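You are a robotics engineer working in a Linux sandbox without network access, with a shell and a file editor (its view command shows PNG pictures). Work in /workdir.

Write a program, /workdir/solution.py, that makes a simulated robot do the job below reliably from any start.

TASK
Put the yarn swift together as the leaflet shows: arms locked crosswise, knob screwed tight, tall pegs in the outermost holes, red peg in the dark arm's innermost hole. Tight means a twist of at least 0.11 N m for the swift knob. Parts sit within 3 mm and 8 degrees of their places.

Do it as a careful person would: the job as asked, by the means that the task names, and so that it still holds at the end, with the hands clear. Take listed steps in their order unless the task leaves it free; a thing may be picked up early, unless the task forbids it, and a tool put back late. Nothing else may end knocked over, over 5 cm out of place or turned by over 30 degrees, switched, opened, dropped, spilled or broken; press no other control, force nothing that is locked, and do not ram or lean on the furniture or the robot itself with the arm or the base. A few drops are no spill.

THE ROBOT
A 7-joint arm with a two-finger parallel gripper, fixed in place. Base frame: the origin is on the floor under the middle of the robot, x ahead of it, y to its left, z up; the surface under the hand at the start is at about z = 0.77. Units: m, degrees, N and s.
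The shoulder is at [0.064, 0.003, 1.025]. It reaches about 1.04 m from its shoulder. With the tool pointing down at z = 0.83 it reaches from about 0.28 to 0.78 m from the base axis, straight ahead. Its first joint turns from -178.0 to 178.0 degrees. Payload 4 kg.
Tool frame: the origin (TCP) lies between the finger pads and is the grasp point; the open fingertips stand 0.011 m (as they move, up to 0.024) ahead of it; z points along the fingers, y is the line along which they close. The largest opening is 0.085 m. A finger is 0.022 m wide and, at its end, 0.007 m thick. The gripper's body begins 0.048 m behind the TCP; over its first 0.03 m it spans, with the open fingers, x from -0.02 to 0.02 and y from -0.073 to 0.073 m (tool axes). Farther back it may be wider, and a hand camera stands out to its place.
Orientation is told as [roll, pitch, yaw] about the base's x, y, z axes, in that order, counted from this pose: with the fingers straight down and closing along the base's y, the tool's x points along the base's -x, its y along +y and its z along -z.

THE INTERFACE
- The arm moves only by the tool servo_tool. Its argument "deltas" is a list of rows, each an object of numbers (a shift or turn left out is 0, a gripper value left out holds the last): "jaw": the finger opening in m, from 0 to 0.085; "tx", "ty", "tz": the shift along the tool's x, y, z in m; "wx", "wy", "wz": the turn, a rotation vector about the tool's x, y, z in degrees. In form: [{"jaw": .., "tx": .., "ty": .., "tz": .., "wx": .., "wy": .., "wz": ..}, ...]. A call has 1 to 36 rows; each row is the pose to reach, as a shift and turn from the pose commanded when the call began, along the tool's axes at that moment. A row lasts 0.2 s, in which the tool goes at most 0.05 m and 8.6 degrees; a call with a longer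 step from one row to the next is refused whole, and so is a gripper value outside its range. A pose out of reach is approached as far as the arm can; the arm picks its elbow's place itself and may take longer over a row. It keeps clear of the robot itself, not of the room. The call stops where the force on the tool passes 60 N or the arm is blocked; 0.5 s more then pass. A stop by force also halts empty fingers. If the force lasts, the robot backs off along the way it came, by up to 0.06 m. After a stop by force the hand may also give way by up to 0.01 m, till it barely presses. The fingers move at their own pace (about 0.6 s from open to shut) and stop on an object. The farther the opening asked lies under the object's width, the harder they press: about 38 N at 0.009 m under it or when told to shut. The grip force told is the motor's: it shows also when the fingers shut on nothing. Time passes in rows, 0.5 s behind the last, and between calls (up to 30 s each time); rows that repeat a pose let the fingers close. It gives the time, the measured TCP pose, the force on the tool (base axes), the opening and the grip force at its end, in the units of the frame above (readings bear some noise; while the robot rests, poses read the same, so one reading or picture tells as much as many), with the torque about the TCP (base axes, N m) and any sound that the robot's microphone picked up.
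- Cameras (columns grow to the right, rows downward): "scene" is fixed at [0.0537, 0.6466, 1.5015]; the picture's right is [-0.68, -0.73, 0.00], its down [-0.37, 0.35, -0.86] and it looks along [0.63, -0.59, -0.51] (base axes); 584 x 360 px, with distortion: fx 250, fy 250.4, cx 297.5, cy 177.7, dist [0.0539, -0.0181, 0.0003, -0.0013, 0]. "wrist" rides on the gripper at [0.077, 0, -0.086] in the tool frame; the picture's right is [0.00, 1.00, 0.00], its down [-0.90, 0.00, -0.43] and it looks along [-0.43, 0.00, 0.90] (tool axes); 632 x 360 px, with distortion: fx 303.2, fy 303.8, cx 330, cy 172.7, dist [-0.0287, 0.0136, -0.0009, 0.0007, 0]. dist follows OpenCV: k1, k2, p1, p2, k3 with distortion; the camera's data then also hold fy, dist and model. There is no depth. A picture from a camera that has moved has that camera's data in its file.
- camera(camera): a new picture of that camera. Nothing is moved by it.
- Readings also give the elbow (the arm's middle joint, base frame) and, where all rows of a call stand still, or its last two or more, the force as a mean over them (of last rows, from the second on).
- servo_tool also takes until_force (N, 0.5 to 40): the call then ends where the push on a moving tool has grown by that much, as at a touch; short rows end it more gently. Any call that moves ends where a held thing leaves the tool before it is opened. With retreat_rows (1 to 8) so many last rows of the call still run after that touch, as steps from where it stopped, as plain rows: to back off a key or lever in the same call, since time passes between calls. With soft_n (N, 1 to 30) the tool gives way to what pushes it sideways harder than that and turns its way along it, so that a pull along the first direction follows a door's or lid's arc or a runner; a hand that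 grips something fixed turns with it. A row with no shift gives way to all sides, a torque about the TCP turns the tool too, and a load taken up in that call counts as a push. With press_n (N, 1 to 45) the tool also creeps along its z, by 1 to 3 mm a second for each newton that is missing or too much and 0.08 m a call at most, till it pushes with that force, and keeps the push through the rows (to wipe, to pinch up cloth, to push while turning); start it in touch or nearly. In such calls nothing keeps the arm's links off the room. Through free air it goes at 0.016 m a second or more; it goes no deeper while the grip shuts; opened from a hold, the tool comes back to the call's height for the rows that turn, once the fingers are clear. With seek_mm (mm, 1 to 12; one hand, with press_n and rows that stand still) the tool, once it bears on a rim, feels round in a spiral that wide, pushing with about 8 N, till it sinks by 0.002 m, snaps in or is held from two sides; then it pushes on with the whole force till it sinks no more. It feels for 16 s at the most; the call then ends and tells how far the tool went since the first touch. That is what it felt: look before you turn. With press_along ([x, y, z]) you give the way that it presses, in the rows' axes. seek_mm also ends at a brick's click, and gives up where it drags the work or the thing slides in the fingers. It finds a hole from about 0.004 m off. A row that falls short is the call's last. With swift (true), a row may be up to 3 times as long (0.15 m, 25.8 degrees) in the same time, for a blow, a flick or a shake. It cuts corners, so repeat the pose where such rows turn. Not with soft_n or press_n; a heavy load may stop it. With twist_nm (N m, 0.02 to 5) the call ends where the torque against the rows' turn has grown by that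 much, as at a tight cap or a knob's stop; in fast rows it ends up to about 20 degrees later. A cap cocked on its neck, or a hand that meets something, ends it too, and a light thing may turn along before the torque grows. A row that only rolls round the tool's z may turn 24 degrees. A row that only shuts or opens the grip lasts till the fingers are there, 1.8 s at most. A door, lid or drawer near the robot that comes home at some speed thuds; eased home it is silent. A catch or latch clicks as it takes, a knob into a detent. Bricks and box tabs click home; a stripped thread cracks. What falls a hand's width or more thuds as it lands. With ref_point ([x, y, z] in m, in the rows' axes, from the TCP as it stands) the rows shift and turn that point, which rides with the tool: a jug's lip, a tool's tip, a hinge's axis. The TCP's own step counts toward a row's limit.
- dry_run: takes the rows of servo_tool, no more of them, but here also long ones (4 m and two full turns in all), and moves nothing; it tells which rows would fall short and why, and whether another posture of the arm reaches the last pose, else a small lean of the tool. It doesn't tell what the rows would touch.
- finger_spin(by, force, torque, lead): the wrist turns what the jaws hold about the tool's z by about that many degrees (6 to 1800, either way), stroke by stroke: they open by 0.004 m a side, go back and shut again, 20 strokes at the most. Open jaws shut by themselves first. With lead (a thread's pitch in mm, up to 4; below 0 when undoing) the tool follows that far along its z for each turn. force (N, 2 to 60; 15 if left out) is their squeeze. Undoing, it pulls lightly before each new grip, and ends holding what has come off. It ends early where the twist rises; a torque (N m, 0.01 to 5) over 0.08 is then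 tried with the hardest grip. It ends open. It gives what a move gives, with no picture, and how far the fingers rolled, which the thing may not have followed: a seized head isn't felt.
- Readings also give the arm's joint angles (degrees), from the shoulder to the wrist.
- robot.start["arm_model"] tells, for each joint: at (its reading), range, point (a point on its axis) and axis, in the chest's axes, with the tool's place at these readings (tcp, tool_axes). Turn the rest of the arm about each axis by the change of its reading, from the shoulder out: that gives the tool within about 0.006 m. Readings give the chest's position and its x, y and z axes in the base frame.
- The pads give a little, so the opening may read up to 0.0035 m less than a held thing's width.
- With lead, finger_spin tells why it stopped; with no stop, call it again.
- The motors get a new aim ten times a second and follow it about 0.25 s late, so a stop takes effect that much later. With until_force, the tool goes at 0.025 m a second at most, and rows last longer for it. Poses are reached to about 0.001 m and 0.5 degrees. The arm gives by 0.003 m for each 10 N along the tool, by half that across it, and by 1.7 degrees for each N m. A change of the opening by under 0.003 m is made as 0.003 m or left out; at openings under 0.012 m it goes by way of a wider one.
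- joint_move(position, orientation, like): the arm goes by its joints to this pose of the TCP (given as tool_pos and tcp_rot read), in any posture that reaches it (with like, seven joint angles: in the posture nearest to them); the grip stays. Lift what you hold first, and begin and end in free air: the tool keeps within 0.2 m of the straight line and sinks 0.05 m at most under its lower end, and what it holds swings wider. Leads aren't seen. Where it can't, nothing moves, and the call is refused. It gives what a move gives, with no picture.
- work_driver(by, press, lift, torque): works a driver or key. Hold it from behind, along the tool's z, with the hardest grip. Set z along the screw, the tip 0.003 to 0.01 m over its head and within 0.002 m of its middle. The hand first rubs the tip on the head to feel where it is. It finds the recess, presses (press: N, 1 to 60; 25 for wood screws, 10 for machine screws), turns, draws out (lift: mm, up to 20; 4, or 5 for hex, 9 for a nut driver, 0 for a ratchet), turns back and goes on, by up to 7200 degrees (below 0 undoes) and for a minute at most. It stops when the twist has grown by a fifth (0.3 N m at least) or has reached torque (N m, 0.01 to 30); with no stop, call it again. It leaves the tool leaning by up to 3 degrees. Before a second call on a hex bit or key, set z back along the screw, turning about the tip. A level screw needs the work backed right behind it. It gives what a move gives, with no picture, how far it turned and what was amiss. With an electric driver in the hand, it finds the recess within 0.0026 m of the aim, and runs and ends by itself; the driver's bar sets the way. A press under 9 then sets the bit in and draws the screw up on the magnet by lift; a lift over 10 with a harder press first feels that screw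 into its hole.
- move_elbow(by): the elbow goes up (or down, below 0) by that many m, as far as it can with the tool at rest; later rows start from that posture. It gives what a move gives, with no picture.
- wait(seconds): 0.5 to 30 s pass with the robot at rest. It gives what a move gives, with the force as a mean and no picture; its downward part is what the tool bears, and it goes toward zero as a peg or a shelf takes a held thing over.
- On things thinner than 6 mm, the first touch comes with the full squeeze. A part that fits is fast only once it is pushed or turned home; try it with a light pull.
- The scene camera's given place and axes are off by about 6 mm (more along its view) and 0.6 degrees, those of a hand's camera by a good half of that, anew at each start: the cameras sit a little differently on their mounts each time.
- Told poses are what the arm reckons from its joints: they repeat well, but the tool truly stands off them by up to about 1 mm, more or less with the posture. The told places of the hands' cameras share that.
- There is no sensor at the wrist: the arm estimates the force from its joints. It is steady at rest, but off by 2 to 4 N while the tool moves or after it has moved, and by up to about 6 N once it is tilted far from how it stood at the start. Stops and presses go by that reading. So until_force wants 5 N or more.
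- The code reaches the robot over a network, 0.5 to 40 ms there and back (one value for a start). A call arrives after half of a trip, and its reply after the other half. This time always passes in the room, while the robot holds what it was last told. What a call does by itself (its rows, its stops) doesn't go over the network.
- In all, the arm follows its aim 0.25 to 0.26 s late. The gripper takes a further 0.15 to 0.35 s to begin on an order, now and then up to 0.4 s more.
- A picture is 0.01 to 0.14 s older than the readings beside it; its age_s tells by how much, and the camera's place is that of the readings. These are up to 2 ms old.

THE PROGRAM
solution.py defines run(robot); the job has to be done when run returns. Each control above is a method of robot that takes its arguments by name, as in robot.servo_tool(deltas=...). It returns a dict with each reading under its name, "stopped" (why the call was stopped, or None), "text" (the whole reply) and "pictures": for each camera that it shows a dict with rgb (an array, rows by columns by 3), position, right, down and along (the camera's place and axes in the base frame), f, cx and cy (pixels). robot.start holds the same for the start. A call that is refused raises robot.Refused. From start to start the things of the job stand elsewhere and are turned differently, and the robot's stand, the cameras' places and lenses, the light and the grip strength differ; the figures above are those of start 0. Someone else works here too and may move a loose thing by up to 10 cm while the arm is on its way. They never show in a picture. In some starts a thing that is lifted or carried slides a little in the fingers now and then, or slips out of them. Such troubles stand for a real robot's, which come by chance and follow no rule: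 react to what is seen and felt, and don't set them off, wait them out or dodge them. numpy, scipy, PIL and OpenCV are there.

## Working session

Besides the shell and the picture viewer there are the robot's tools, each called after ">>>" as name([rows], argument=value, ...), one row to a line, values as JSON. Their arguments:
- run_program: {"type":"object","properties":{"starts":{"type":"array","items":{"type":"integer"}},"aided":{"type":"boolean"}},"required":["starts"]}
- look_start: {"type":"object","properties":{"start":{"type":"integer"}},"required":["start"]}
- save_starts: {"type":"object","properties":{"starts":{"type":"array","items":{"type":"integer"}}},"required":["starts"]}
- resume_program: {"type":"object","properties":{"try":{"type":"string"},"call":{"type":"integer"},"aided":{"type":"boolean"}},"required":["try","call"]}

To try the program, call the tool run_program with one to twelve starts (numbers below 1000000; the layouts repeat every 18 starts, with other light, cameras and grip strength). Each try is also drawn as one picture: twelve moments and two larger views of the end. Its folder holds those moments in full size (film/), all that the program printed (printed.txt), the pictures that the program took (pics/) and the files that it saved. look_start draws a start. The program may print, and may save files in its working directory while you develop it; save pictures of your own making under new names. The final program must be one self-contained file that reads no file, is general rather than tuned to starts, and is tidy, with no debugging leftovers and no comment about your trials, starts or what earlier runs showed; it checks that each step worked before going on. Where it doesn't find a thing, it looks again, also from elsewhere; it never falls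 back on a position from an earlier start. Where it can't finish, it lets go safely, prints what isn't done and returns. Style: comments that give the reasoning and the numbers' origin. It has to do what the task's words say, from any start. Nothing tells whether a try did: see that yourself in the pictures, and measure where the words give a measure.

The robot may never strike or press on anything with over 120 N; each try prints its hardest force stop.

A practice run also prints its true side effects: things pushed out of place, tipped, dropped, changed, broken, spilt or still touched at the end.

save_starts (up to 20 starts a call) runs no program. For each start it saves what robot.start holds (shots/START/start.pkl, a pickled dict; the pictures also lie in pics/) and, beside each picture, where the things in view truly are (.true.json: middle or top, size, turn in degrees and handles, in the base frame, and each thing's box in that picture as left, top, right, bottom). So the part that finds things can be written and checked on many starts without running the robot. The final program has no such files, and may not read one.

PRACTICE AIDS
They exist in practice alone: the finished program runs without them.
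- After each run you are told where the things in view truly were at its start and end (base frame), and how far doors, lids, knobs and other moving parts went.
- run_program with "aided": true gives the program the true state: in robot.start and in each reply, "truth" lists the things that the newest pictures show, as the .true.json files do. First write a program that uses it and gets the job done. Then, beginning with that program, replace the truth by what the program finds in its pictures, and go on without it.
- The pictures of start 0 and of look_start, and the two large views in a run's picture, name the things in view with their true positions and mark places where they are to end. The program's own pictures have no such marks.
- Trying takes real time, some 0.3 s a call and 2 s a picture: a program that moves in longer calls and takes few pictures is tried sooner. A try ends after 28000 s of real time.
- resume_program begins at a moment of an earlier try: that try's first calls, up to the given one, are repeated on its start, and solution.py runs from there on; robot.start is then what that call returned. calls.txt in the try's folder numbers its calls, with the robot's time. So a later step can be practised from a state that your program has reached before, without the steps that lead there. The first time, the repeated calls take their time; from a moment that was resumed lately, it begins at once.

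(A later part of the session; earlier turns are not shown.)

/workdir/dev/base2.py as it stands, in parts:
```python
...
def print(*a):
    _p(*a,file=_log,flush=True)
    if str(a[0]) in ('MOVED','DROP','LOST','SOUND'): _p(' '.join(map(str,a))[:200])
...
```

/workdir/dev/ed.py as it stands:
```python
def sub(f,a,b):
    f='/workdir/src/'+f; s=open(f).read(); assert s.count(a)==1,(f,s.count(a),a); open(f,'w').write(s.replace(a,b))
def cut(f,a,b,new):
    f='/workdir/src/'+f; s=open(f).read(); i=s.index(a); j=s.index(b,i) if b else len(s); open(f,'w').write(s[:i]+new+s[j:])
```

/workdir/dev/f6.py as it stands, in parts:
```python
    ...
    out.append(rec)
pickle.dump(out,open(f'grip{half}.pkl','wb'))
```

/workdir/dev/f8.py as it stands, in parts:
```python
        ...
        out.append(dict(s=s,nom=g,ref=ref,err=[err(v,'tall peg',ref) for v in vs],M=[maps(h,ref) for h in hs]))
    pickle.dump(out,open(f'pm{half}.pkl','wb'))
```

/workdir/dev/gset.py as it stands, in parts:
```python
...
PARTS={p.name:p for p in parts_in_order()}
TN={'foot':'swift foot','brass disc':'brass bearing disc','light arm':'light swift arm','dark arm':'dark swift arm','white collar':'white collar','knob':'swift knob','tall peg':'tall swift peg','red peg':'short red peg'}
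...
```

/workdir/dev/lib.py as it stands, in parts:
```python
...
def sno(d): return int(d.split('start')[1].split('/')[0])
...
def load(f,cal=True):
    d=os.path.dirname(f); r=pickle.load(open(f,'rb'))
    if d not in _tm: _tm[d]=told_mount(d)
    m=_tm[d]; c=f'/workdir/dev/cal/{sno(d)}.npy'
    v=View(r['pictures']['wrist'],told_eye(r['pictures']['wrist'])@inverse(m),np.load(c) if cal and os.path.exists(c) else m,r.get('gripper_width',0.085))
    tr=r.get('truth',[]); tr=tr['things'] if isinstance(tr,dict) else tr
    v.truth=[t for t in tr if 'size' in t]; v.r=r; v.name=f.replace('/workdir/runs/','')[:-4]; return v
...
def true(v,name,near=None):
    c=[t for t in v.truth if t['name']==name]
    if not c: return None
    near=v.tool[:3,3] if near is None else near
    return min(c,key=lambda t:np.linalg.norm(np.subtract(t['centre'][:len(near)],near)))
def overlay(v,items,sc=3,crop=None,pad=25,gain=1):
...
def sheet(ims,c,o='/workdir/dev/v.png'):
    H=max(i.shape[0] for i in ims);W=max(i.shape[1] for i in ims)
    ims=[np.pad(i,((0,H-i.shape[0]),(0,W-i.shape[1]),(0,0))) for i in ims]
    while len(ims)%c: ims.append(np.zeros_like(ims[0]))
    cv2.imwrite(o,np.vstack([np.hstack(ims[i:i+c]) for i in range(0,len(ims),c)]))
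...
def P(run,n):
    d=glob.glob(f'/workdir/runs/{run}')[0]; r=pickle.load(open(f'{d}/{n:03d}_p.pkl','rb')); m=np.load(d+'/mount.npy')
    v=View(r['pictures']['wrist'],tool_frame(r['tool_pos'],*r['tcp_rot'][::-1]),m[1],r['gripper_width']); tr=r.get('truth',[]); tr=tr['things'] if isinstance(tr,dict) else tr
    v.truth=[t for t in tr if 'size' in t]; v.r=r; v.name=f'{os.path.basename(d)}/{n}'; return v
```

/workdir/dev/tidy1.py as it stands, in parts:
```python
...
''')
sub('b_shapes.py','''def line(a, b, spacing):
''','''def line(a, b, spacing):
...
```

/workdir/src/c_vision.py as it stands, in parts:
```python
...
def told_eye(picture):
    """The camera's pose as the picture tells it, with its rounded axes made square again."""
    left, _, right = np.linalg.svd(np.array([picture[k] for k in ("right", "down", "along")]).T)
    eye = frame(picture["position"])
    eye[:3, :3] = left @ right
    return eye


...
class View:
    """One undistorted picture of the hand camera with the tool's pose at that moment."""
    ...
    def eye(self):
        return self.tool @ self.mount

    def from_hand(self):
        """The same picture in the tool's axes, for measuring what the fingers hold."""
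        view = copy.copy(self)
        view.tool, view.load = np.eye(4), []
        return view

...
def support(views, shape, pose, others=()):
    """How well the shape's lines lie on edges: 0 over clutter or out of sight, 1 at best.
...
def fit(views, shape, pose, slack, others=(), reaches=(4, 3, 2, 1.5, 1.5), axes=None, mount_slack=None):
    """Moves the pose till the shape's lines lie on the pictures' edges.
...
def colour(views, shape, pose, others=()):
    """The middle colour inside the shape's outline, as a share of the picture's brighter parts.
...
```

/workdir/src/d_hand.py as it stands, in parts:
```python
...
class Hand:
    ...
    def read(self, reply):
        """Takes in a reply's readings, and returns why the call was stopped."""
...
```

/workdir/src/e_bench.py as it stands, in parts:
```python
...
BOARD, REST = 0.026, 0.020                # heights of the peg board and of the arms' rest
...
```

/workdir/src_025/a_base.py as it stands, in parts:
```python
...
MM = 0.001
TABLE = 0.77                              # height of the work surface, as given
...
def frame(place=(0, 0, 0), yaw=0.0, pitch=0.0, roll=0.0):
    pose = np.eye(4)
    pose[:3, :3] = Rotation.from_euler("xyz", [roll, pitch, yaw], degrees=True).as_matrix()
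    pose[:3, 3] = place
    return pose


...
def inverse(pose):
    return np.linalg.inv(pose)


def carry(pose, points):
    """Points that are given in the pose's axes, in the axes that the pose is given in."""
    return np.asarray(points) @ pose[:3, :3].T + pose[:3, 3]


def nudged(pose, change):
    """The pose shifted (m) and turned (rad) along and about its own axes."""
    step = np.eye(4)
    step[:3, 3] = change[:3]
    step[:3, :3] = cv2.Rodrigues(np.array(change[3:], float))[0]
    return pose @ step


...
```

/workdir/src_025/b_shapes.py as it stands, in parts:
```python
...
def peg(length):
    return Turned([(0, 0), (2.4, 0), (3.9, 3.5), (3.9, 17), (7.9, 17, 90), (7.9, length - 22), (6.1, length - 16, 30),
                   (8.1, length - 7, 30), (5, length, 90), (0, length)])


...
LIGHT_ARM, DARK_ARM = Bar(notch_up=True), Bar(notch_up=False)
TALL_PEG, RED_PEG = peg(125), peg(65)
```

```bash
cd /workdir/dev; python - <<'EOF'
from ed import *
sub('b_shapes.py','(6.1, length - 16, 30),\n                   (8.1, length - 7, 30)','(6.1, length - 16, 20),\n                   (8.1, length - 7, 20)')
EOF
cat > f10.py <<'EOF'
import sys
from gset import *
pads=frame([0,0,0.012]); SL=[1,0.5,1.5,0.3,2,0.5]
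def moved(g,o,t): return nudged(pads,[*-g[:3,2]*o*MM,0,np.radians(t),0])@inverse(pads)@g
def change(a,b):
    m=inverse(pads)@a@inverse(b)@pads
    return -m[:3,3]@b[:3,2]/MM, np.linalg.norm(m[:3,3])/MM, np.degrees(Rotation.from_matrix(m[:3,:3]).magnitude())
def table(v,prev,shape,g,S=np.eye(4)):
    R=[]
    for out,turn in itertools.product((0,2.5,5,7.5,10,12.5),(0,-4,4,-9,9)):
      for kind,(sl,reaches) in enumerate((([1,0.5,1,0.3,1,0.5],(3,2,1.5)),)):
        c=fit([v],shape,moved(g,out,turn),sl,reaches=reaches,axes=pads)
        R.append(dict(out=out,turn=turn,kind=kind,g=c,new=support([v],shape,c),old=support([prev],shape,S@c) if prev else None,ch=change(c,g)))
    return R
half=int(sys.argv[1]); out=[]; rng=np.random.default_rng(half)
for r in pickle.load(open(f'pm{half}.pkl','rb')):
    s=r['s']; shape=TALL_PEG; hs=[P(s['run'],n).from_hand() for n in s['pics'][:2]]; g=r['nom']
    ref=fit(hs[:1],shape,g,SL,reaches=(3,2,1.5),axes=pads); ref=fit(hs,shape,ref,SL,reaches=(2,1.5,1.5),axes=pads)
    rec=dict(s=s,ref=ref,nom=g); rec['first']=table(hs[0],None,shape,g)
    g1=fit(hs[:1],shape,ref,SL,reaches=(2,1.5),axes=pads)
    rec['second']=table(hs[1],hs[0],shape,g1)
    o,t=rng.uniform(2,10),rng.normal()*1.0; S=moved(ref,o,t)@inverse(ref); rec['syn']=(o,t)
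    rec['slid1']=table(hs[0],None,shape,inverse(S)@g); rec['slid2']=table(hs[1],hs[0],shape,inverse(S)@g1,S)
    t=rng.uniform(2,9)*rng.choice([-1,1]); S=moved(ref,0,t)@inverse(ref); rec['turned']=table(hs[0],None,shape,inverse(S)@g1)
    out.append(rec)
pickle.dump(out,open(f'grip{half}.pkl','wb'))
EOF
export OMP_NUM_THREADS=1 OPENBLAS_NUM_THREADS=1; time (python f10.py 0 & python f10.py 1; wait)
cat > f7.py <<'EOF'
from gset import *
R=pickle.load(open('grip0.pkl','rb'))+pickle.load(open('grip1.pkl','rb')); R=[r for r in R if not (r['s']['run']=='020_start11' and r['s']['pics'][0] in (70,89))]
def mk(po,pt,w=0):
    return lambda T: max(T,key=lambda c:c['new']+w*(c['old'] if c['old'] is not None else c['new'])-po*bool(c['out'])-pt*bool(c['turn']))
def lateral(rec,g):
    d=carry(inverse(rec['ref']),g[:3,3])*1000; return np.hypot(*d[:2]),abs(d[2])
for a in [(.06,.06),(.03,.06),(.03,.1),(.05,.1),(.02,.12),(.04,.12),(.06,.12),(.04,.16),(.03,.1,.3),(.03,.14,.3),(.0,.1,.3)]:
    f=mk(*a); row=f'{str(a):18}'
    for k in ('first','second','slid1','slid2','turned'):
        e=np.array([lateral(r,f(r[k])['g']) for r in R]); row+=f"{k:>7}: {np.sum(e[:,0]>1.5):2d}/{np.sum(e[:,0]>2.5):2d}/{np.sum(e[:,1]>3):2d} {e[:,0].max():4.1f}"
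    print(row)
EOF
python f7.py
```

```text
(0.06, 0.06)        first:  0/ 0/ 0  1.3 second:  1/ 0/ 0  1.5  slid1:  5/ 1/ 2  3.5  slid2:  7/ 5/ 1  4.8 turned:  3/ 1/ 0  8.3
(0.03, 0.06)        first:  0/ 0/ 0  1.4 second:  1/ 0/ 0  1.5  slid1:  4/ 1/ 1  3.5  slid2:  4/ 4/ 0  4.8 turned:  4/ 2/ 1  8.6
(0.03, 0.1)         first:  0/ 0/ 0  1.4 second:  0/ 0/ 0  0.9  slid1:  4/ 1/ 1  3.5  slid2:  6/ 6/ 1  5.1 turned: 14/ 9/ 3  8.6
(0.05, 0.1)         first:  0/ 0/ 0  1.3 second:  0/ 0/ 0  0.9  slid1:  6/ 2/ 3  3.5  slid2:  8/ 7/ 2  5.1 turned: 13/ 8/ 2  8.6
(0.02, 0.12)        first:  0/ 0/ 0  1.4 second:  0/ 0/ 1  0.9  slid1:  4/ 1/ 1  3.5  slid2:  7/ 7/ 1  5.1 turned: 20/14/ 6  8.6
(0.04, 0.12)        first:  0/ 0/ 0  1.3 second:  0/ 0/ 0  0.9  slid1:  6/ 2/ 3  3.5  slid2:  8/ 7/ 1  5.1 turned: 17/12/ 3  8.6
(0.06, 0.12)        first:  0/ 0/ 0  1.3 second:  0/ 0/ 0  0.9  slid1:  6/ 2/ 3  3.5  slid2: 10/ 8/ 2  5.1 turned: 16/11/ 2  8.6
(0.04, 0.16)        first:  0/ 0/ 0  1.3 second:  0/ 0/ 0  0.9  slid1:  6/ 2/ 3  3.5  slid2:  8/ 7/ 1  5.1 turned: 39/33/ 7 11.9
(0.03, 0.1, 0.3)    first:  0/ 0/ 0  1.4 second:  1/ 0/ 0  1.5  slid1:  4/ 1/ 1  3.5  slid2:  8/ 5/ 2  5.1 turned:  7/ 4/ 2  8.6
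(0.03, 0.14, 0.3)   first:  0/ 0/ 0  1.4 second:  0/ 0/ 0  0.9  slid1:  4/ 1/ 1  3.5  slid2:  9/ 6/ 2  5.1 turned: 15/ 9/ 3  8.6
(0.0, 0.1, 0.3)     first:  0/ 0/ 0  1.4 second:  1/ 0/ 0  1.5  slid1:  4/ 1/ 1  3.5  slid2:  6/ 4/ 1  5.1 turned: 10/ 6/ 4  8.6
real	1m29.565s
user	2m56.771s
sys	0m0.423s
```

```bash
cd /workdir; awk '/SETBACK/{n++} n>=3' runs/027_start31/log.txt | grep -v "  at " | cut -c1-330 | grep -v "cand foot\|cand red" | head -50; awk '/PICK/{p=NR} {a[NR]=$0} END{for(i=p;i<=NR;i++)print substr(a[i],1,400)}' runs/027_start31/log.txt
```

```text
[ 787.0 c290 p112] SETBACK the tall peg is not in its place
[ 792.0 c293 p112] CALL move_elbow None [0.387, 0.0954, 1.0198] [1.7, -1.9, 0.5] 0.0853 ['out of reach, approached as far as the arm can: row 1']
[ 852.6 c319 p124]   cand tall peg 3 0.14 0.66 [0.38, -0.017, 0.778] t90 | 0.62 [0.38, -0.017, 0.778] t90 | 0.51 [0.388, -0.077, 0.778] t90 err [-0.2  0.1  0.1] tilt 90.0/90
[ 852.6 c319 p124]   cand tall peg 3 0.14 0.54 [0.502, -0.059, 0.804] t90 | 0.52 [0.388, -0.081, 0.778] t90 | 0.50 [0.505, -0.066, 0.778] t90 err [ 32.8 -40.6  26.1] tilt 89.9/90
[ 852.6 c319 p124]   cand tall peg 3 0.14 0.56 [0.388, -0.077, 0.778] t90 | 0.51 [0.388, -0.081, 0.778] t90 | 0.50 [0.388, -0.076, 0.782] t92 err [-0.7  5.3  0.1] tilt 90.0/90
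[ 852.6 c319 p124] PICK tall peg [0.502, -0.059, 0.804] tilt 90 heading -107
[ 888.0 c321 p125] SETBACK the tall peg is no longer where it was
[ 888.0 c321 p125]   follow tall peg 0.06 err [ 32.8 -40.6  26.1] tilt 89.9/90 moved 0.0 0.0
[ 952.1 c349 p137]   cand tall peg 3 0.14 0.64 [0.38, -0.017, 0.778] t90 | 0.60 [0.38, -0.017, 0.777] t91 | 0.52 [0.388, -0.082, 0.778] t90 err [-0.1  0.   0.1] tilt 90.1/90
[ 976.5 c355 p140]   cand tall peg 3 0.14 0.62 [0.404, -0.03, 0.778] t90 | 0.58 [0.405, -0.031, 0.781] t91 | 0.54 [0.504, -0.072, 0.778] t90 err [0.2 0.3 0.1] tilt 90.1/90
[ 976.5 c355 p140]   cand tall peg 3 0.14 0.53 [0.388, -0.081, 0.778] t90 | 0.53 [0.504, -0.072, 0.778] t90 | 0.51 [0.463, -0.208, 0.778] t90 err [-0.2  0.8  0.1] tilt 89.9/90
[ 976.5 c355 p140] PICK tall peg [0.404, -0.03, 0.778] tilt 90 heading 48
[1011.2 c357 p141]   follow tall peg 0.46 err [-0.7 -0.4  0.1] tilt 90.2/90 moved 1.1 0.0
[1015.1 c358 p141] CALL servo_tool stopped in row 5: the force on the tool changed by as much as was asked; the commanded pose now lies on the row's line, as far along as the tool got [0.4521, 0.0225, 0.8059] [0.2, -1.1, -0.1] 0.0338 ["stopped in row 5: the force on the tool changed by as much as was asked; the commanded pose no
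[1015.1 c358 p141] SETBACK the arm was stopped on its way
[1079.7 c385 p153]   cand tall peg 3 0.14 0.66 [0.36, 0.002, 0.778] t90 | 0.62 [0.36, 0.002, 0.778] t90 | 0.50 [0.501, -0.051, 0.804] t90 err [0.1 0.6 0.1] tilt 90.0/90
[1079.7 c385 p153]   cand tall peg 3 0.14 0.54 [0.507, -0.062, 0.778] t90 | 0.51 [0.507, -0.063, 0.777] t86 | 0.49 [0.388, -0.078, 0.778] t90 err [ 37.5 -43.9   0.1] tilt 90.0/90
[1116.6 c391 p156]   cand tall peg 3 0.14 0.60 [0.404, -0.03, 0.778] t90 | 0.55 [0.404, -0.03, 0.776] t89 | 0.46 [0.504, -0.07, 0.804] t90 err [-0.2  0.2  0.1] tilt 89.9/90
[1116.6 c391 p156] PICK tall peg [0.507, -0.062, 0.778] tilt 90 heading -107
[1136.2 c392 p156] CALL move_elbow None [0.3966, -0.042, 0.9994] [3.7, -1.5, 1.9] 0.0853 ['out of reach, approached as far as the arm can: row 1']
[1140.8 c394 p157]   follow tall peg 0.23 err [ 37.5 -43.5   0.1] tilt 90.0/90 moved 0.5 0.1
[1144.4 c395 p157] CALL servo_tool stopped in row 5: the force on the tool changed by as much as was asked; the commanded pose now lies on the row's line, as far along as the tool got [0.4827, -0.1409, 0.8133] [-0.2, -1.4, 1.9] 0.0346 ["stopped in row 5: the force on the tool changed by as much as was asked; the commanded pose n
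[1144.4 c395 p157] SETBACK the arm was stopped on its way
[1151.5 c399 p157] END cpu 450.595211134
[1116.6 c391 p156] PICK tall peg [0.507, -0.062, 0.778] tilt 90 heading -107
[1136.2 c392 p156] CALL move_elbow None [0.3966, -0.042, 0.9994] [3.7, -1.5, 1.9] 0.0853 ['out of reach, approached as far as the arm can: row 1']
[1140.8 c393 p156]   at [0.483, -0.141, 0.871, 253.158, 50.0, 0.0] [94, -80, 97, 95, 31, 66, 79]
[1140.8 c394 p157]   follow tall peg 0.23 err [ 37.5 -43.5   0.1] tilt 90.0/90 moved 0.5 0.1
[1144.4 c395 p157] CALL servo_tool stopped in row 5: the force on the tool changed by as much as was asked; the commanded pose now lies on the row's line, as far along as the tool got [0.4827, -0.1409, 0.8133] [-0.2, -1.4, 1.9] 0.0346 ["stopped in row 5: the force on the tool changed by as much as was asked; the commanded pose now lies on the row's line, as far along as the tool got"]
[1144.4 c395 p157] SETBACK the arm was stopped on its way
[1151.5 c399 p157] END cpu 450.595211134
```

```bash
cd /workdir; grep camera runs/026_start35/calls.txt | sed -n '28,62p' | awk '{printf "%s(%s) ",$1,$2}'; echo; ls runs/026_start35/pics | grep png | sed -n '30,64p' | tr '\n' ' '; cat runs/026_start35/pics/$(ls runs/026_start35/pics | grep json | sed -n 40p)
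```

```text
62(159.7) 67(168.1) 69(169.9) 73(177.1) 75(181.8) 77(185.4) 84(196.4) 86(200.0) 88(203.6) 90(208.8) 92(210.8) 94(212.8) 96(228.1) 98(230.1) 100(231.9) 102(242.2) 104(244.2) 106(245.8) 108(254.1) 110(256.1) 112(257.8) 114(266.5) 116(268.5) 118(270.3) 120(303.9) 122(307.1) 124(310.3) 126(313.5) 129(319.6) 131(322.4) 133(324.4) 136(346.0) 140(353.8) 142(357.4) 144(361.0) 
076_wrist.png 082_wrist.png 084_wrist.png 089_wrist.png 091_wrist.png 093_wrist.png 101_wrist.png 104_wrist.png 106_wrist.png 108_wrist.png 111_wrist.png 113_wrist.png 116_wrist.png 118_wrist.png 120_wrist.png 123_wrist.png 125_wrist.png 127_wrist.png 129_wrist.png 132_wrist.png 134_wrist.png 136_wrist.png 138_wrist.png 141_wrist.png 144_wrist.png 146_wrist.png 148_wrist.png 150_wrist.png 153_wrist.png 156_wrist.png 158_wrist.png 162_wrist.png 166_wrist.png 168_wrist.png 171_wrist.png {"position": [0.6071, 0.1891, 1.11], "right": [0.2959, -0.9552, -0.0008], "down": [-0.9549, -0.2958, 0.0275], "along": [-0.0265, -0.0073, -0.9997], "f": 303.2, "cx": 330.0, "cy": 172.7, "fy": 303.8, "dist": [-0.0287, 0.0136, -0.0009, 0.0007, 0], "model": "radial", "age_s": 0.052}
```

```bash
cd /workdir/dev; cat > f11.py <<'EOF'
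from lib import *
ims=[cv2.imread(f'/workdir/runs/026_start35/pics/{n:03d}_wrist.png') for n in (93,104,116,118,120,162)]
for im,n in zip(ims,(93,104,116,118,120,162)): cv2.putText(im,f'35/{n}',(3,14),0,0.5,(0,255,255),1)
ims+=[overlay(P('027_start31',n),[],sc=1) for n in (139,141,157)]
sheet(ims,3)
EOF
python f11.py; sed -n '108,150p' ../runs/026_start35/calls.txt | tr '\n' ';'; awk '/PICK tall peg \[0.404/{f=1} f{print substr($0,1,150); if(++n>3) exit}' ../runs/027_start31/log.txt
```

```text
108 254.1 s camera;109 256.1 s servo_tool;110 256.1 s camera;111 257.7 s servo_tool;112 257.8 s camera;113 266.5 s servo_tool;114 266.5 s camera;115 268.5 s servo_tool;116 268.5 s camera;117 270.3 s servo_tool;118 270.3 s camera;119 303.9 s servo_tool;120 303.9 s camera;121 307.1 s servo_tool;122 307.1 s camera;123 310.3 s servo_tool;124 310.3 s camera;125 313.5 s servo_tool;126 313.5 s camera;127 318.8 s servo_tool;128 319.6 s servo_tool;129 319.6 s camera;130 322.3 s servo_tool;131 322.4 s camera;132 324.3 s servo_tool;133 324.4 s camera;134 342.4 s move_elbow;135 346.0 s servo_tool;136 346.0 s camera;137 347.9 s servo_tool;138 350.4 s servo_tool;139 353.8 s servo_tool;140 353.8 s camera;141 357.4 s servo_tool;142 357.4 s camera;143 361.0 s servo_tool;144 361.0 s camera;145 366.1 s servo_tool;146 366.1 s camera;147 368.1 s servo_tool;148 368.1 s camera;149 370.1 s servo_tool;150 370.1 s camera;[ 976.5 c355 p140] PICK tall peg [0.404, -0.03, 0.778] tilt 90 heading 48
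[1011.2 c356 p140]   at [0.452, 0.023, 0.871, 227.86, 0.0, 0.0] [16, 25, 17, 112, -10, 44, 55]
[1011.2 c357 p141]   follow tall peg 0.46 err [-0.7 -0.4  0.1] tilt 90.2/90 moved 1.1 0.0
[1015.1 c358 p141] CALL servo_tool stopped in row 5: the force on the tool changed by as much as was asked; the commanded pose now lies on the row's l
```

View /workdir/dev/v.png

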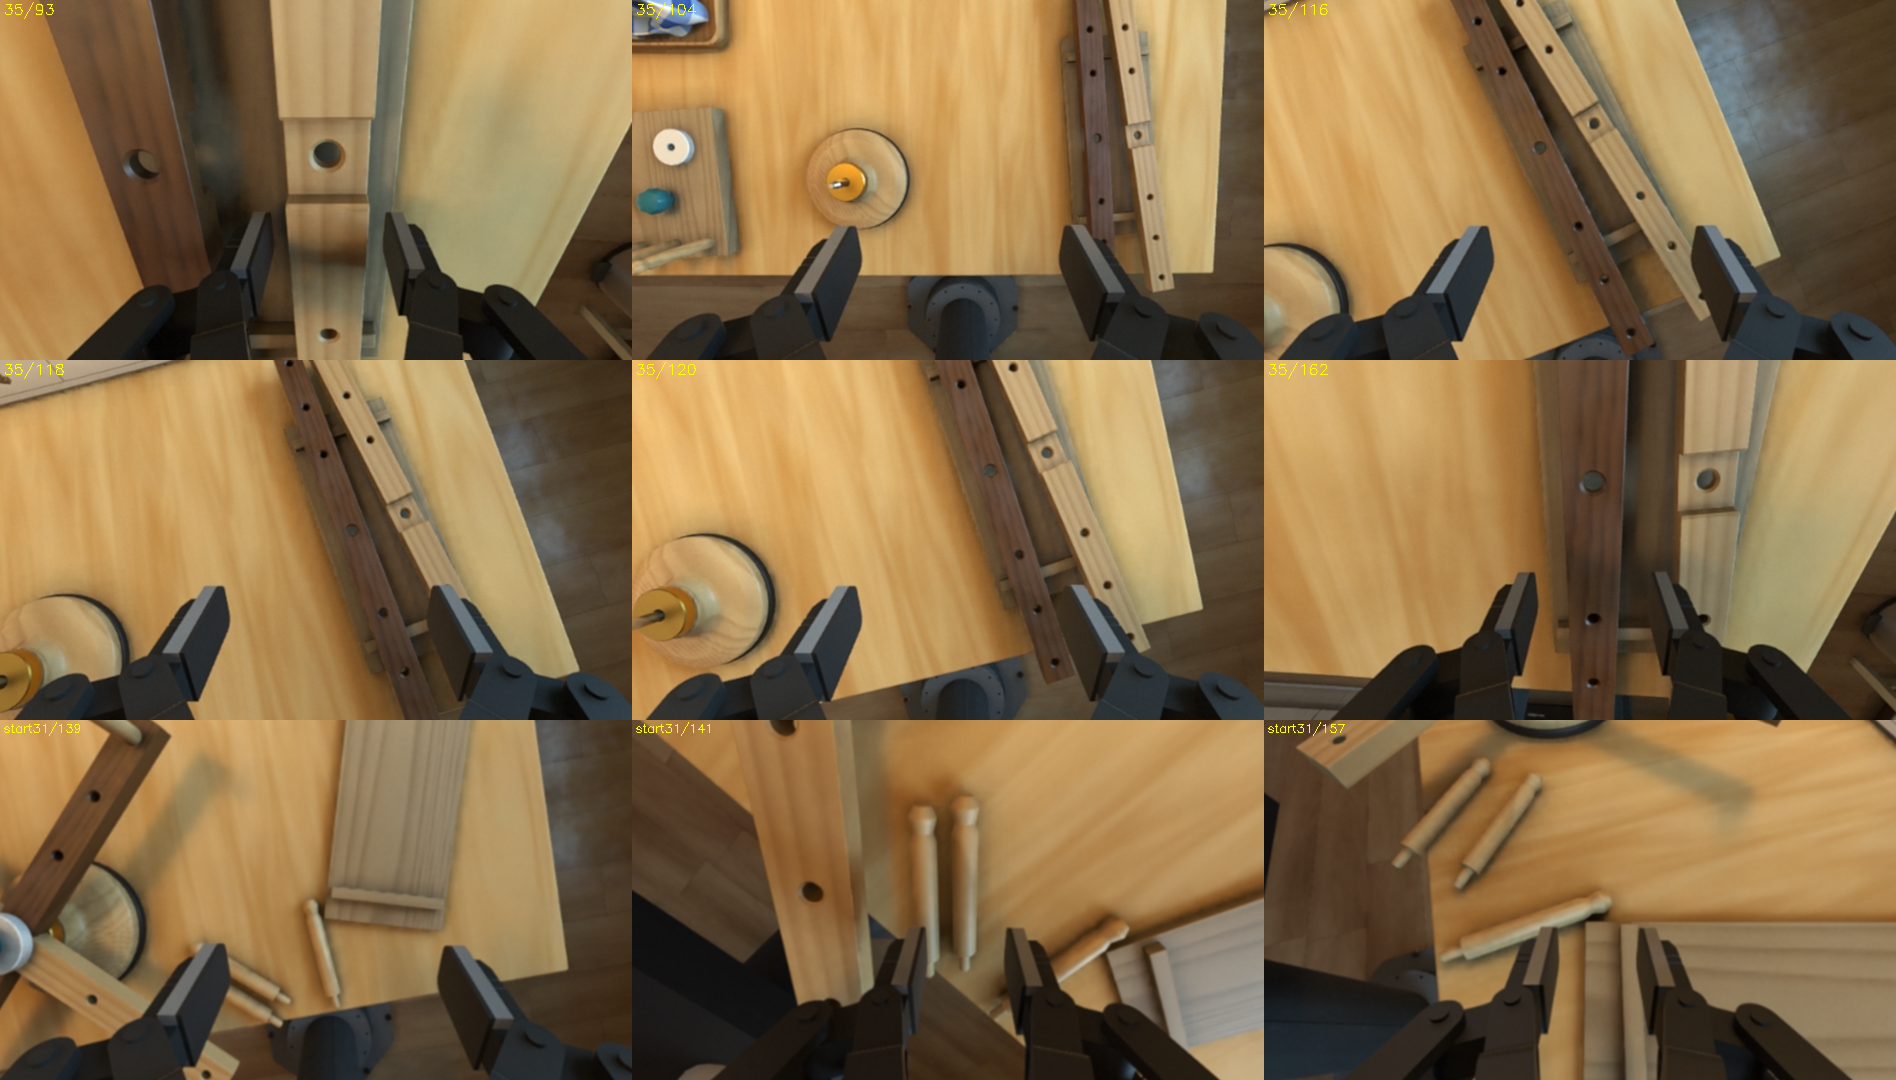

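```bash
cd /workdir; grep -h "follow .* peg.*/[89][0-9] \|follow .* peg.*/1[0-9][0-9] " runs/02[2-7]_*/log.txt | awk '{$1=$2="";print}' | sed 's/moved.*//' | cut -c1-90 | sed 's/.*follow//' | sort -k3,3 | head -60 | column -c 200
cd dev; cat > f12.py <<'EOF'
from gset import *
import json
seen=set()
def unaided(run,f):
    j=json.load(open(f[:-3]+'json')); j['rgb']=cv2.imread(f)[:,:,::-1].copy(); m=frame([0.077,0,-0.086]); m[:3,:3]=np.array([[0,1,0],[-.9,0,-.43],[-.43,0,.9]]).T; u,_,w=np.linalg.svd(m[:3,:3]); m[:3,:3]=u@w
    v=View(j,told_eye(j)@inverse(m),m,0.085); v.name=run+f[-14:-10]; return v
if __name__=='__main__':
  for d in sorted(glob.glob('/workdir/runs/02[0-7]_start*/mount.npy'),key=sno):
    run=d.split('/')[3]
    if sno(d) in seen: continue
    seen.add(sno(d)); L=open(d[:-9]+'log.txt').read().split('\n'); row=f'{run:12}'
    for name in ('light arm','dark arm'):
      for span in ('0.6','0.14'):
        l=next((l for l in L if f'cand {name}' in l and f' {span} ' in l),None)
        if not l: continue
        k=int(re.search(name+r' (\d)',l).group(1)); n=int(re.search(r' p(\d+)\]',l).group(1))
        if span=='0.6': n=13 if k==3 else n
        else: n=int(re.search(r' p(\d+)\]',next(l for l in L if 'cand light arm' in l and ' 0.14 ' in l)).group(1))
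        vs=[P(run,i) for i in range(n-k+1,n+1)]; t=next((t for v in vs if (t:=true(v,TN[name]))),None)
        if not t: continue
        pose=frame([*t['centre'][:2],TABLE+REST],t['yaw']); c=colour(vs,PARTS[name].shape,pose)
        row+=f" | {name[0]} {c.sum():.2f} g/r {c[1]/c[0]:.2f} L{support(vs,LIGHT_ARM,fit(vs,LIGHT_ARM,pose,[2,2,0,0,0,1])):.2f} D{support(vs,DARK_ARM,fit(vs,DARK_ARM,pose,[2,2,0,0,0,1])):.2f}"
    print(row)
EOF
python f12.py
```

```text
025_start1   | l 2.77 g/r 0.84 L0.78 D0.72 | l 2.67 g/r 0.83 L0.80 D0.69 | d 1.47 g/r 0.74 L0.42 D0.77 | d 1.49 g/r 0.73 L0.44 D0.75
025_start3   | l 2.80 g/r 0.84 L0.64 D0.56 | l 2.73 g/r 0.84 L0.77 D0.70 | d 1.48 g/r 0.73 L0.39 D0.62 | d 1.45 g/r 0.73 L0.43 D0.67
020_start4   | l 2.99 g/r 0.89 L0.77 D0.62 | l 2.76 g/r 0.81 L0.79 D0.70 | d 1.97 g/r 0.90 L0.44 D0.84 | d 1.44 g/r 0.70 L0.44 D0.71
020_start5   | l 3.28 g/r 0.94 L0.75 D0.61 | l 2.84 g/r 0.88 L0.77 D0.67 | d 1.89 g/r 0.94 L0.39 D0.83 | d 1.35 g/r 0.73 L0.43 D0.68
025_start6   | l 2.80 g/r 0.86 L0.76 D0.70 | l 2.83 g/r 0.85 L0.81 D0.78 | d 1.38 g/r 0.73 L0.47 D0.74 | d 1.52 g/r 0.73 L0.46 D0.67
020_start7   | l 3.22 g/r 0.93 L0.81 D0.59 | l 2.87 g/r 0.85 L0.82 D0.79 | d 1.86 g/r 0.94 L0.47 D0.84 | d 1.51 g/r 0.73 L0.51 D0.72
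020_start8   | l 3.30 g/r 0.91 L0.75 D0.65 | l 2.85 g/r 0.83 L0.79 D0.77 | d 2.12 g/r 0.97 L0.52 D0.84 | d 1.51 g/r 0.73 L0.49 D0.67
020_start9   | l 2.98 g/r 0.93 L0.74 D0.63 | l 2.82 g/r 0.86 L0.78 D0.77 | d 1.70 g/r 0.89 L0.57 D0.83 | d 1.50 g/r 0.75 L0.47 D0.66
020_start10  | l 3.15 g/r 0.90 L0.82 D0.72 | l 2.78 g/r 0.82 L0.80 D0.77 | d 1.95 g/r 0.94 L0.45 D0.84 | d 1.45 g/r 0.70 L0.48 D0.70
020_start11  | l 3.18 g/r 0.97 L0.79 D0.67 | l 2.79 g/r 0.88 L0.81 D0.77 | d 1.83 g/r 0.94 L0.44 D0.85 | d 1.53 g/r 0.77 L0.44 D0.68
021_start12  | l 1.86 g/r 0.73 L0.68 D0.68 | l 2.73 g/r 0.82 L0.78 D0.65 | d 1.81 g/r 0.88 L0.55 D0.85 | d 1.39 g/r 0.70 L0.46 D0.73
021_start13  | l 3.07 g/r 0.87 L0.75 D0.69 | l 2.65 g/r 0.81 L0.79 D0.81 | d 1.38 g/r 0.75 L0.52 D0.78 | d 1.57 g/r 0.73 L0.43 D0.68
021_start14  | l 2.48 g/r 0.89 L0.71 D0.48 | l 2.76 g/r 0.85 L0.77 D0.82 | d 1.94 g/r 0.96 L0.47 D0.82 | d 1.55 g/r 0.75 L0.48 D0.73
021_start15  | l 3.25 g/r 0.94 L0.80 D0.69 | l 2.73 g/r 0.88 L0.83 D0.78 | d 2.01 g/r 0.99 L0.50 D0.84 | d 1.47 g/r 0.77 L0.48 D0.71
021_start16  | l 3.00 g/r 0.85 L0.79 D0.68 | l 2.68 g/r 0.79 L0.81 D0.84 | d 1.63 g/r 0.82 L0.54 D0.81 | d 1.55 g/r 0.71 L0.48 D0.72
021_start17  | l 2.92 g/r 0.88 L0.77 D0.68 | l 2.72 g/r 0.83 L0.82 D0.80 | d 1.53 g/r 0.81 L0.43 D0.76 | d 1.55 g/r 0.74 L0.47 D0.71
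021_start18  | l 3.37 g/r 0.89 L0.78 D0.67 | l 2.80 g/r 0.81 L0.76 D0.63 | d 2.03 g/r 0.93 L0.58 D0.84 | d 1.43 g/r 0.70 L0.47 D0.72
021_start19  | l 3.18 g/r 0.87 L0.80 D0.70 | l 2.74 g/r 0.81 L0.78 D0.67 | d 1.80 g/r 0.86 L0.53 D0.85 | d 1.46 g/r 0.70 L0.42 D0.71
021_start20  | l 3.06 g/r 0.91 L0.76 D0.65 | l 2.82 g/r 0.84 L0.81 D0.82 | d 1.93 g/r 0.97 L0.50 D0.83 | d 1.54 g/r 0.73 L0.45 D0.68
021_start21  | l 2.73 g/r 0.92 L0.81 D0.72 | l 2.72 g/r 0.92 L0.79 D0.70 | d 2.06 g/r 1.04 L0.48 D0.88 | d 1.45 g/r 0.80 L0.44 D0.70
021_start22  | l 3.21 g/r 0.86 L0.79 D0.66 | l 2.74 g/r 0.80 L0.79 D0.67 | d 1.95 g/r 0.88 L0.45 D0.84 | d 1.47 g/r 0.70 L0.45 D0.72
022_start23 
022_start24 
024_start25  | l 2.74 g/r 0.81 L0.76 D0.71 | l 2.80 g/r 0.80 L0.81 D0.80 | d 1.36 g/r 0.69 L0.49 D0.75 | d 1.49 g/r 0.69 L0.52 D0.75
024_start26  | l 2.80 g/r 0.84 L0.61 D0.51 | l 2.84 g/r 0.84 L0.78 D0.78 | d 1.41 g/r 0.73 L0.42 D0.62 | d 1.35 g/r 0.72 L0.48 D0.69
022_start27 
022_start28 
022_start29 
022_start30 
027_start31  | l 2.82 g/r 0.80 L0.75 D0.72 | l 2.67 g/r 0.80 L0.80 D0.82 | d 1.65 g/r 0.73 L0.47 D0.73 | d 1.38 g/r 0.70 L0.45 D0.71
027_start35  | l 2.90 g/r 0.83 L0.74 D0.71 | l 2.74 g/r 0.83 L0.79 D0.80 | d 1.72 g/r 0.74 L0.42 D0.66 | d 1.37 g/r 0.72 L0.49 D0.72
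027_start39  | l 2.73 g/r 0.83 L0.76 D0.69 | l 2.74 g/r 0.83 L0.77 D0.71 | d 1.45 g/r 0.73 L0.47 D0.77 | d 1.52 g/r 0.73 L0.46 D0.72bash: column: command not found
```

```bash
cd /workdir; grep -h "follow .* peg.*/[89][0-9] \|follow .* peg.*/1[0-9][0-9] " runs/02[2-7]_*/log.txt | sed 's/.*follow//; s/moved.*//' | sort -k3,3 | cut -c1-60 | head -50 | paste - - ; grep -h "follow knob.*/\(5[0-9]\|[6-9][0-9]\|1[0-9][0-9]\) " runs/024_*/log.txt | sed 's/.*follow//; s/moved.*//'
cd dev; cat > f13.py <<'EOF'
from f12 import *
ims=[]
fs=sorted(glob.glob('/workdir/runs/026_start39/pics/*_wrist.png'))
print(len(fs)); 
for f in fs[60:84]:
    im=cv2.imread(f)[40:300,200:460]; cv2.putText(im,f[-13:-10],(3,14),0,0.5,(0,255,255),1); ims.append(im)
sheet(ims,8)
EOF
python f13.py
```

```text
 tall peg 0.03 err [ 6.  -7.8 15.7] tilt 87.3/112 	 tall peg 0.06 err [ 32.8 -40.6  26.1] tilt 89.9/90 
 tall peg 0.13 err [-12.6 130.6  16.2] tilt 84.0/90 	 tall peg 0.18 err [230.9 175.2  50.1] tilt 90.2/90 
 tall peg 0.23 err [ 37.5 -43.5   0.1] tilt 90.0/90 	 tall peg 0.27 err [-13.2   8.3   0.1] tilt 90.0/90 
 tall peg 0.27 err [-13.6   8.5   0.1] tilt 90.0/90 	 tall peg 0.28 err [ 0.5 -3.   4. ] tilt 103.4/112 
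 tall peg 0.32 err [ 0.1 -0.   0.1] tilt 90.0/90 	 tall peg 0.36 err [ 0.4 -0.3  0.1] tilt 90.2/90 
 tall peg 0.41 err [ 0.  -3.2  4. ] tilt 103.3/112 	 tall peg 0.46 err [-0.7 -0.4  0.1] tilt 90.2/90 
 red peg 0.53 err [ 0.3 -0.1  0.1] tilt 90.1/90 	 red peg 0.55 err [0.1 0.2 0.1] tilt 90.1/90 
 red peg 0.56 err [-0.3  0.4  0.1] tilt 90.1/90 	 red peg 0.58 err [-0.5  0.6  0.1] tilt 90.1/90 
 red peg 0.58 err [-0.6  0.2  0.1] tilt 89.9/90 	 red peg 0.58 err [-0.8  0.2  0.1] tilt 90.0/90 
 tall peg 0.58 err [ 0.7 -0.7  0.1] tilt 90.4/90 	 red peg 0.59 err [-0.1  0.2  0.1] tilt 90.0/90 
 red peg 0.60 err [ 0.3 -0.   0.1] tilt 90.0/90 	 tall peg 0.60 err [ 0.3 -0.5  0.1] tilt 90.3/90 
 tall peg 0.61 err [0.6 0.2 0.1] tilt 90.0/90 	 tall peg 0.62 err [ 0.5 -0.1  0.1] tilt 90.4/90 
 tall peg 0.63 err [-0.8 -0.3  0.1] tilt 90.1/90 	 tall peg 0.64 err [ 0.4 -0.6  0.1] tilt 89.8/90 
 tall peg 0.64 err [ 1.2 -0.5  0.1] tilt 90.4/90 	 tall peg 0.64 err [-0.4  0.1  0.1] tilt 90.2/90 
 tall peg 0.64 err [-0.4 -0.3  0.1] tilt 90.2/90 	 tall peg 0.65 err [0.7 0.2 0.1] tilt 89.8/90 
 tall peg 0.66 err [-0.4  0.   0.1] tilt 90.1/90 	 red peg 0.67 err [-0.4  0.1  0.1] tilt 90.1/90 
 tall peg 0.67 err [0.5 0.2 0.1] tilt 90.1/90 	 red peg 0.68 err [-0.  -0.8  0.1] tilt 90.1/90 
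 tall peg 0.68 err [-0.  -0.6  0.1] tilt 89.7/90 	 tall peg 0.68 err [-0.2  0.   0.1] tilt 89.9/90 
 tall peg 0.68 err [0.5 0.3 0.1] tilt 89.9/90 	 tall peg 0.69 err [ 0.6 -0.3  0.1] tilt 89.9/90 
 red peg 0.70 err [-0.1  0.5  0.1] tilt 90.2/90 	 red peg 0.70 err [-0.3 -1.   0.1] tilt 90.0/90 
 tall peg 0.70 err [ 0.2 -0.1  0.1] tilt 89.8/90 	 tall peg 0.70 err [ 1.5 -0.4  0.1] tilt 90.2/90 
 tall peg 0.70 err [-0.2 -0.6  0.1] tilt 89.9/90 	 tall peg 0.70 err [-0.7  0.2  0.1] tilt 90.0/90 
 tall peg 0.70 err [0.7 0.3 0.1] tilt 89.8/90 	 red peg 0.71 err [-0.2 -0.3  0.1] tilt 90.0/90 
 red peg 0.71 err [0.  0.3 0.1] tilt 90.0/90 	 tall peg 0.71 err [-0.4  0.   0.1] tilt 90.1/90 
 red peg 0.73 err [-0.4 -0.   0.1] tilt 90.1/90 	 red peg 0.73 err [-0.7 -0.5  0.1] tilt 90.0/90 
 knob 0.65 err [-0.4 -0.5  1. ] tilt 90.0/90 
 knob 0.60 err [-0.3 -0.1  1. ] tilt 90.0/90 
 knob 0.68 err [0.2 0.9 1. ] tilt 90.0/90 
 knob 0.73 err [0.1 1.2 1. ] tilt 90.0/90 
 knob 0.66 err [ 0.3 -1.4  1. ] tilt 90.0/90 
 knob 0.54 err [ 0.2 -1.3  1. ] tilt 90.0/90 
 knob 0.68 err [ 0.9 -0.1  1. ] tilt 90.0/90 
 knob 0.72 err [ 0.4 -0.3  1. ] tilt 90.0/90 
 knob 0.70 err [0.9 0.1 1. ] tilt 90.0/90 
 knob 0.72 err [0.5 0.1 1. ] tilt 90.0/90 
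 knob 0.80 err [-0.1  0.   0.5] tilt 180.0/180 
 knob 0.65 err [-0.2 -0.4  0.5] tilt 180.0/180 
 knob 0.16 err [-2.8  4.6  1. ] tilt 90.0/90 
 knob 0.73 err [0.  0.5 1. ] tilt 90.0/90 
 knob 0.75 err [0.1 0.7 1. ] tilt 90.0/90 
133
```

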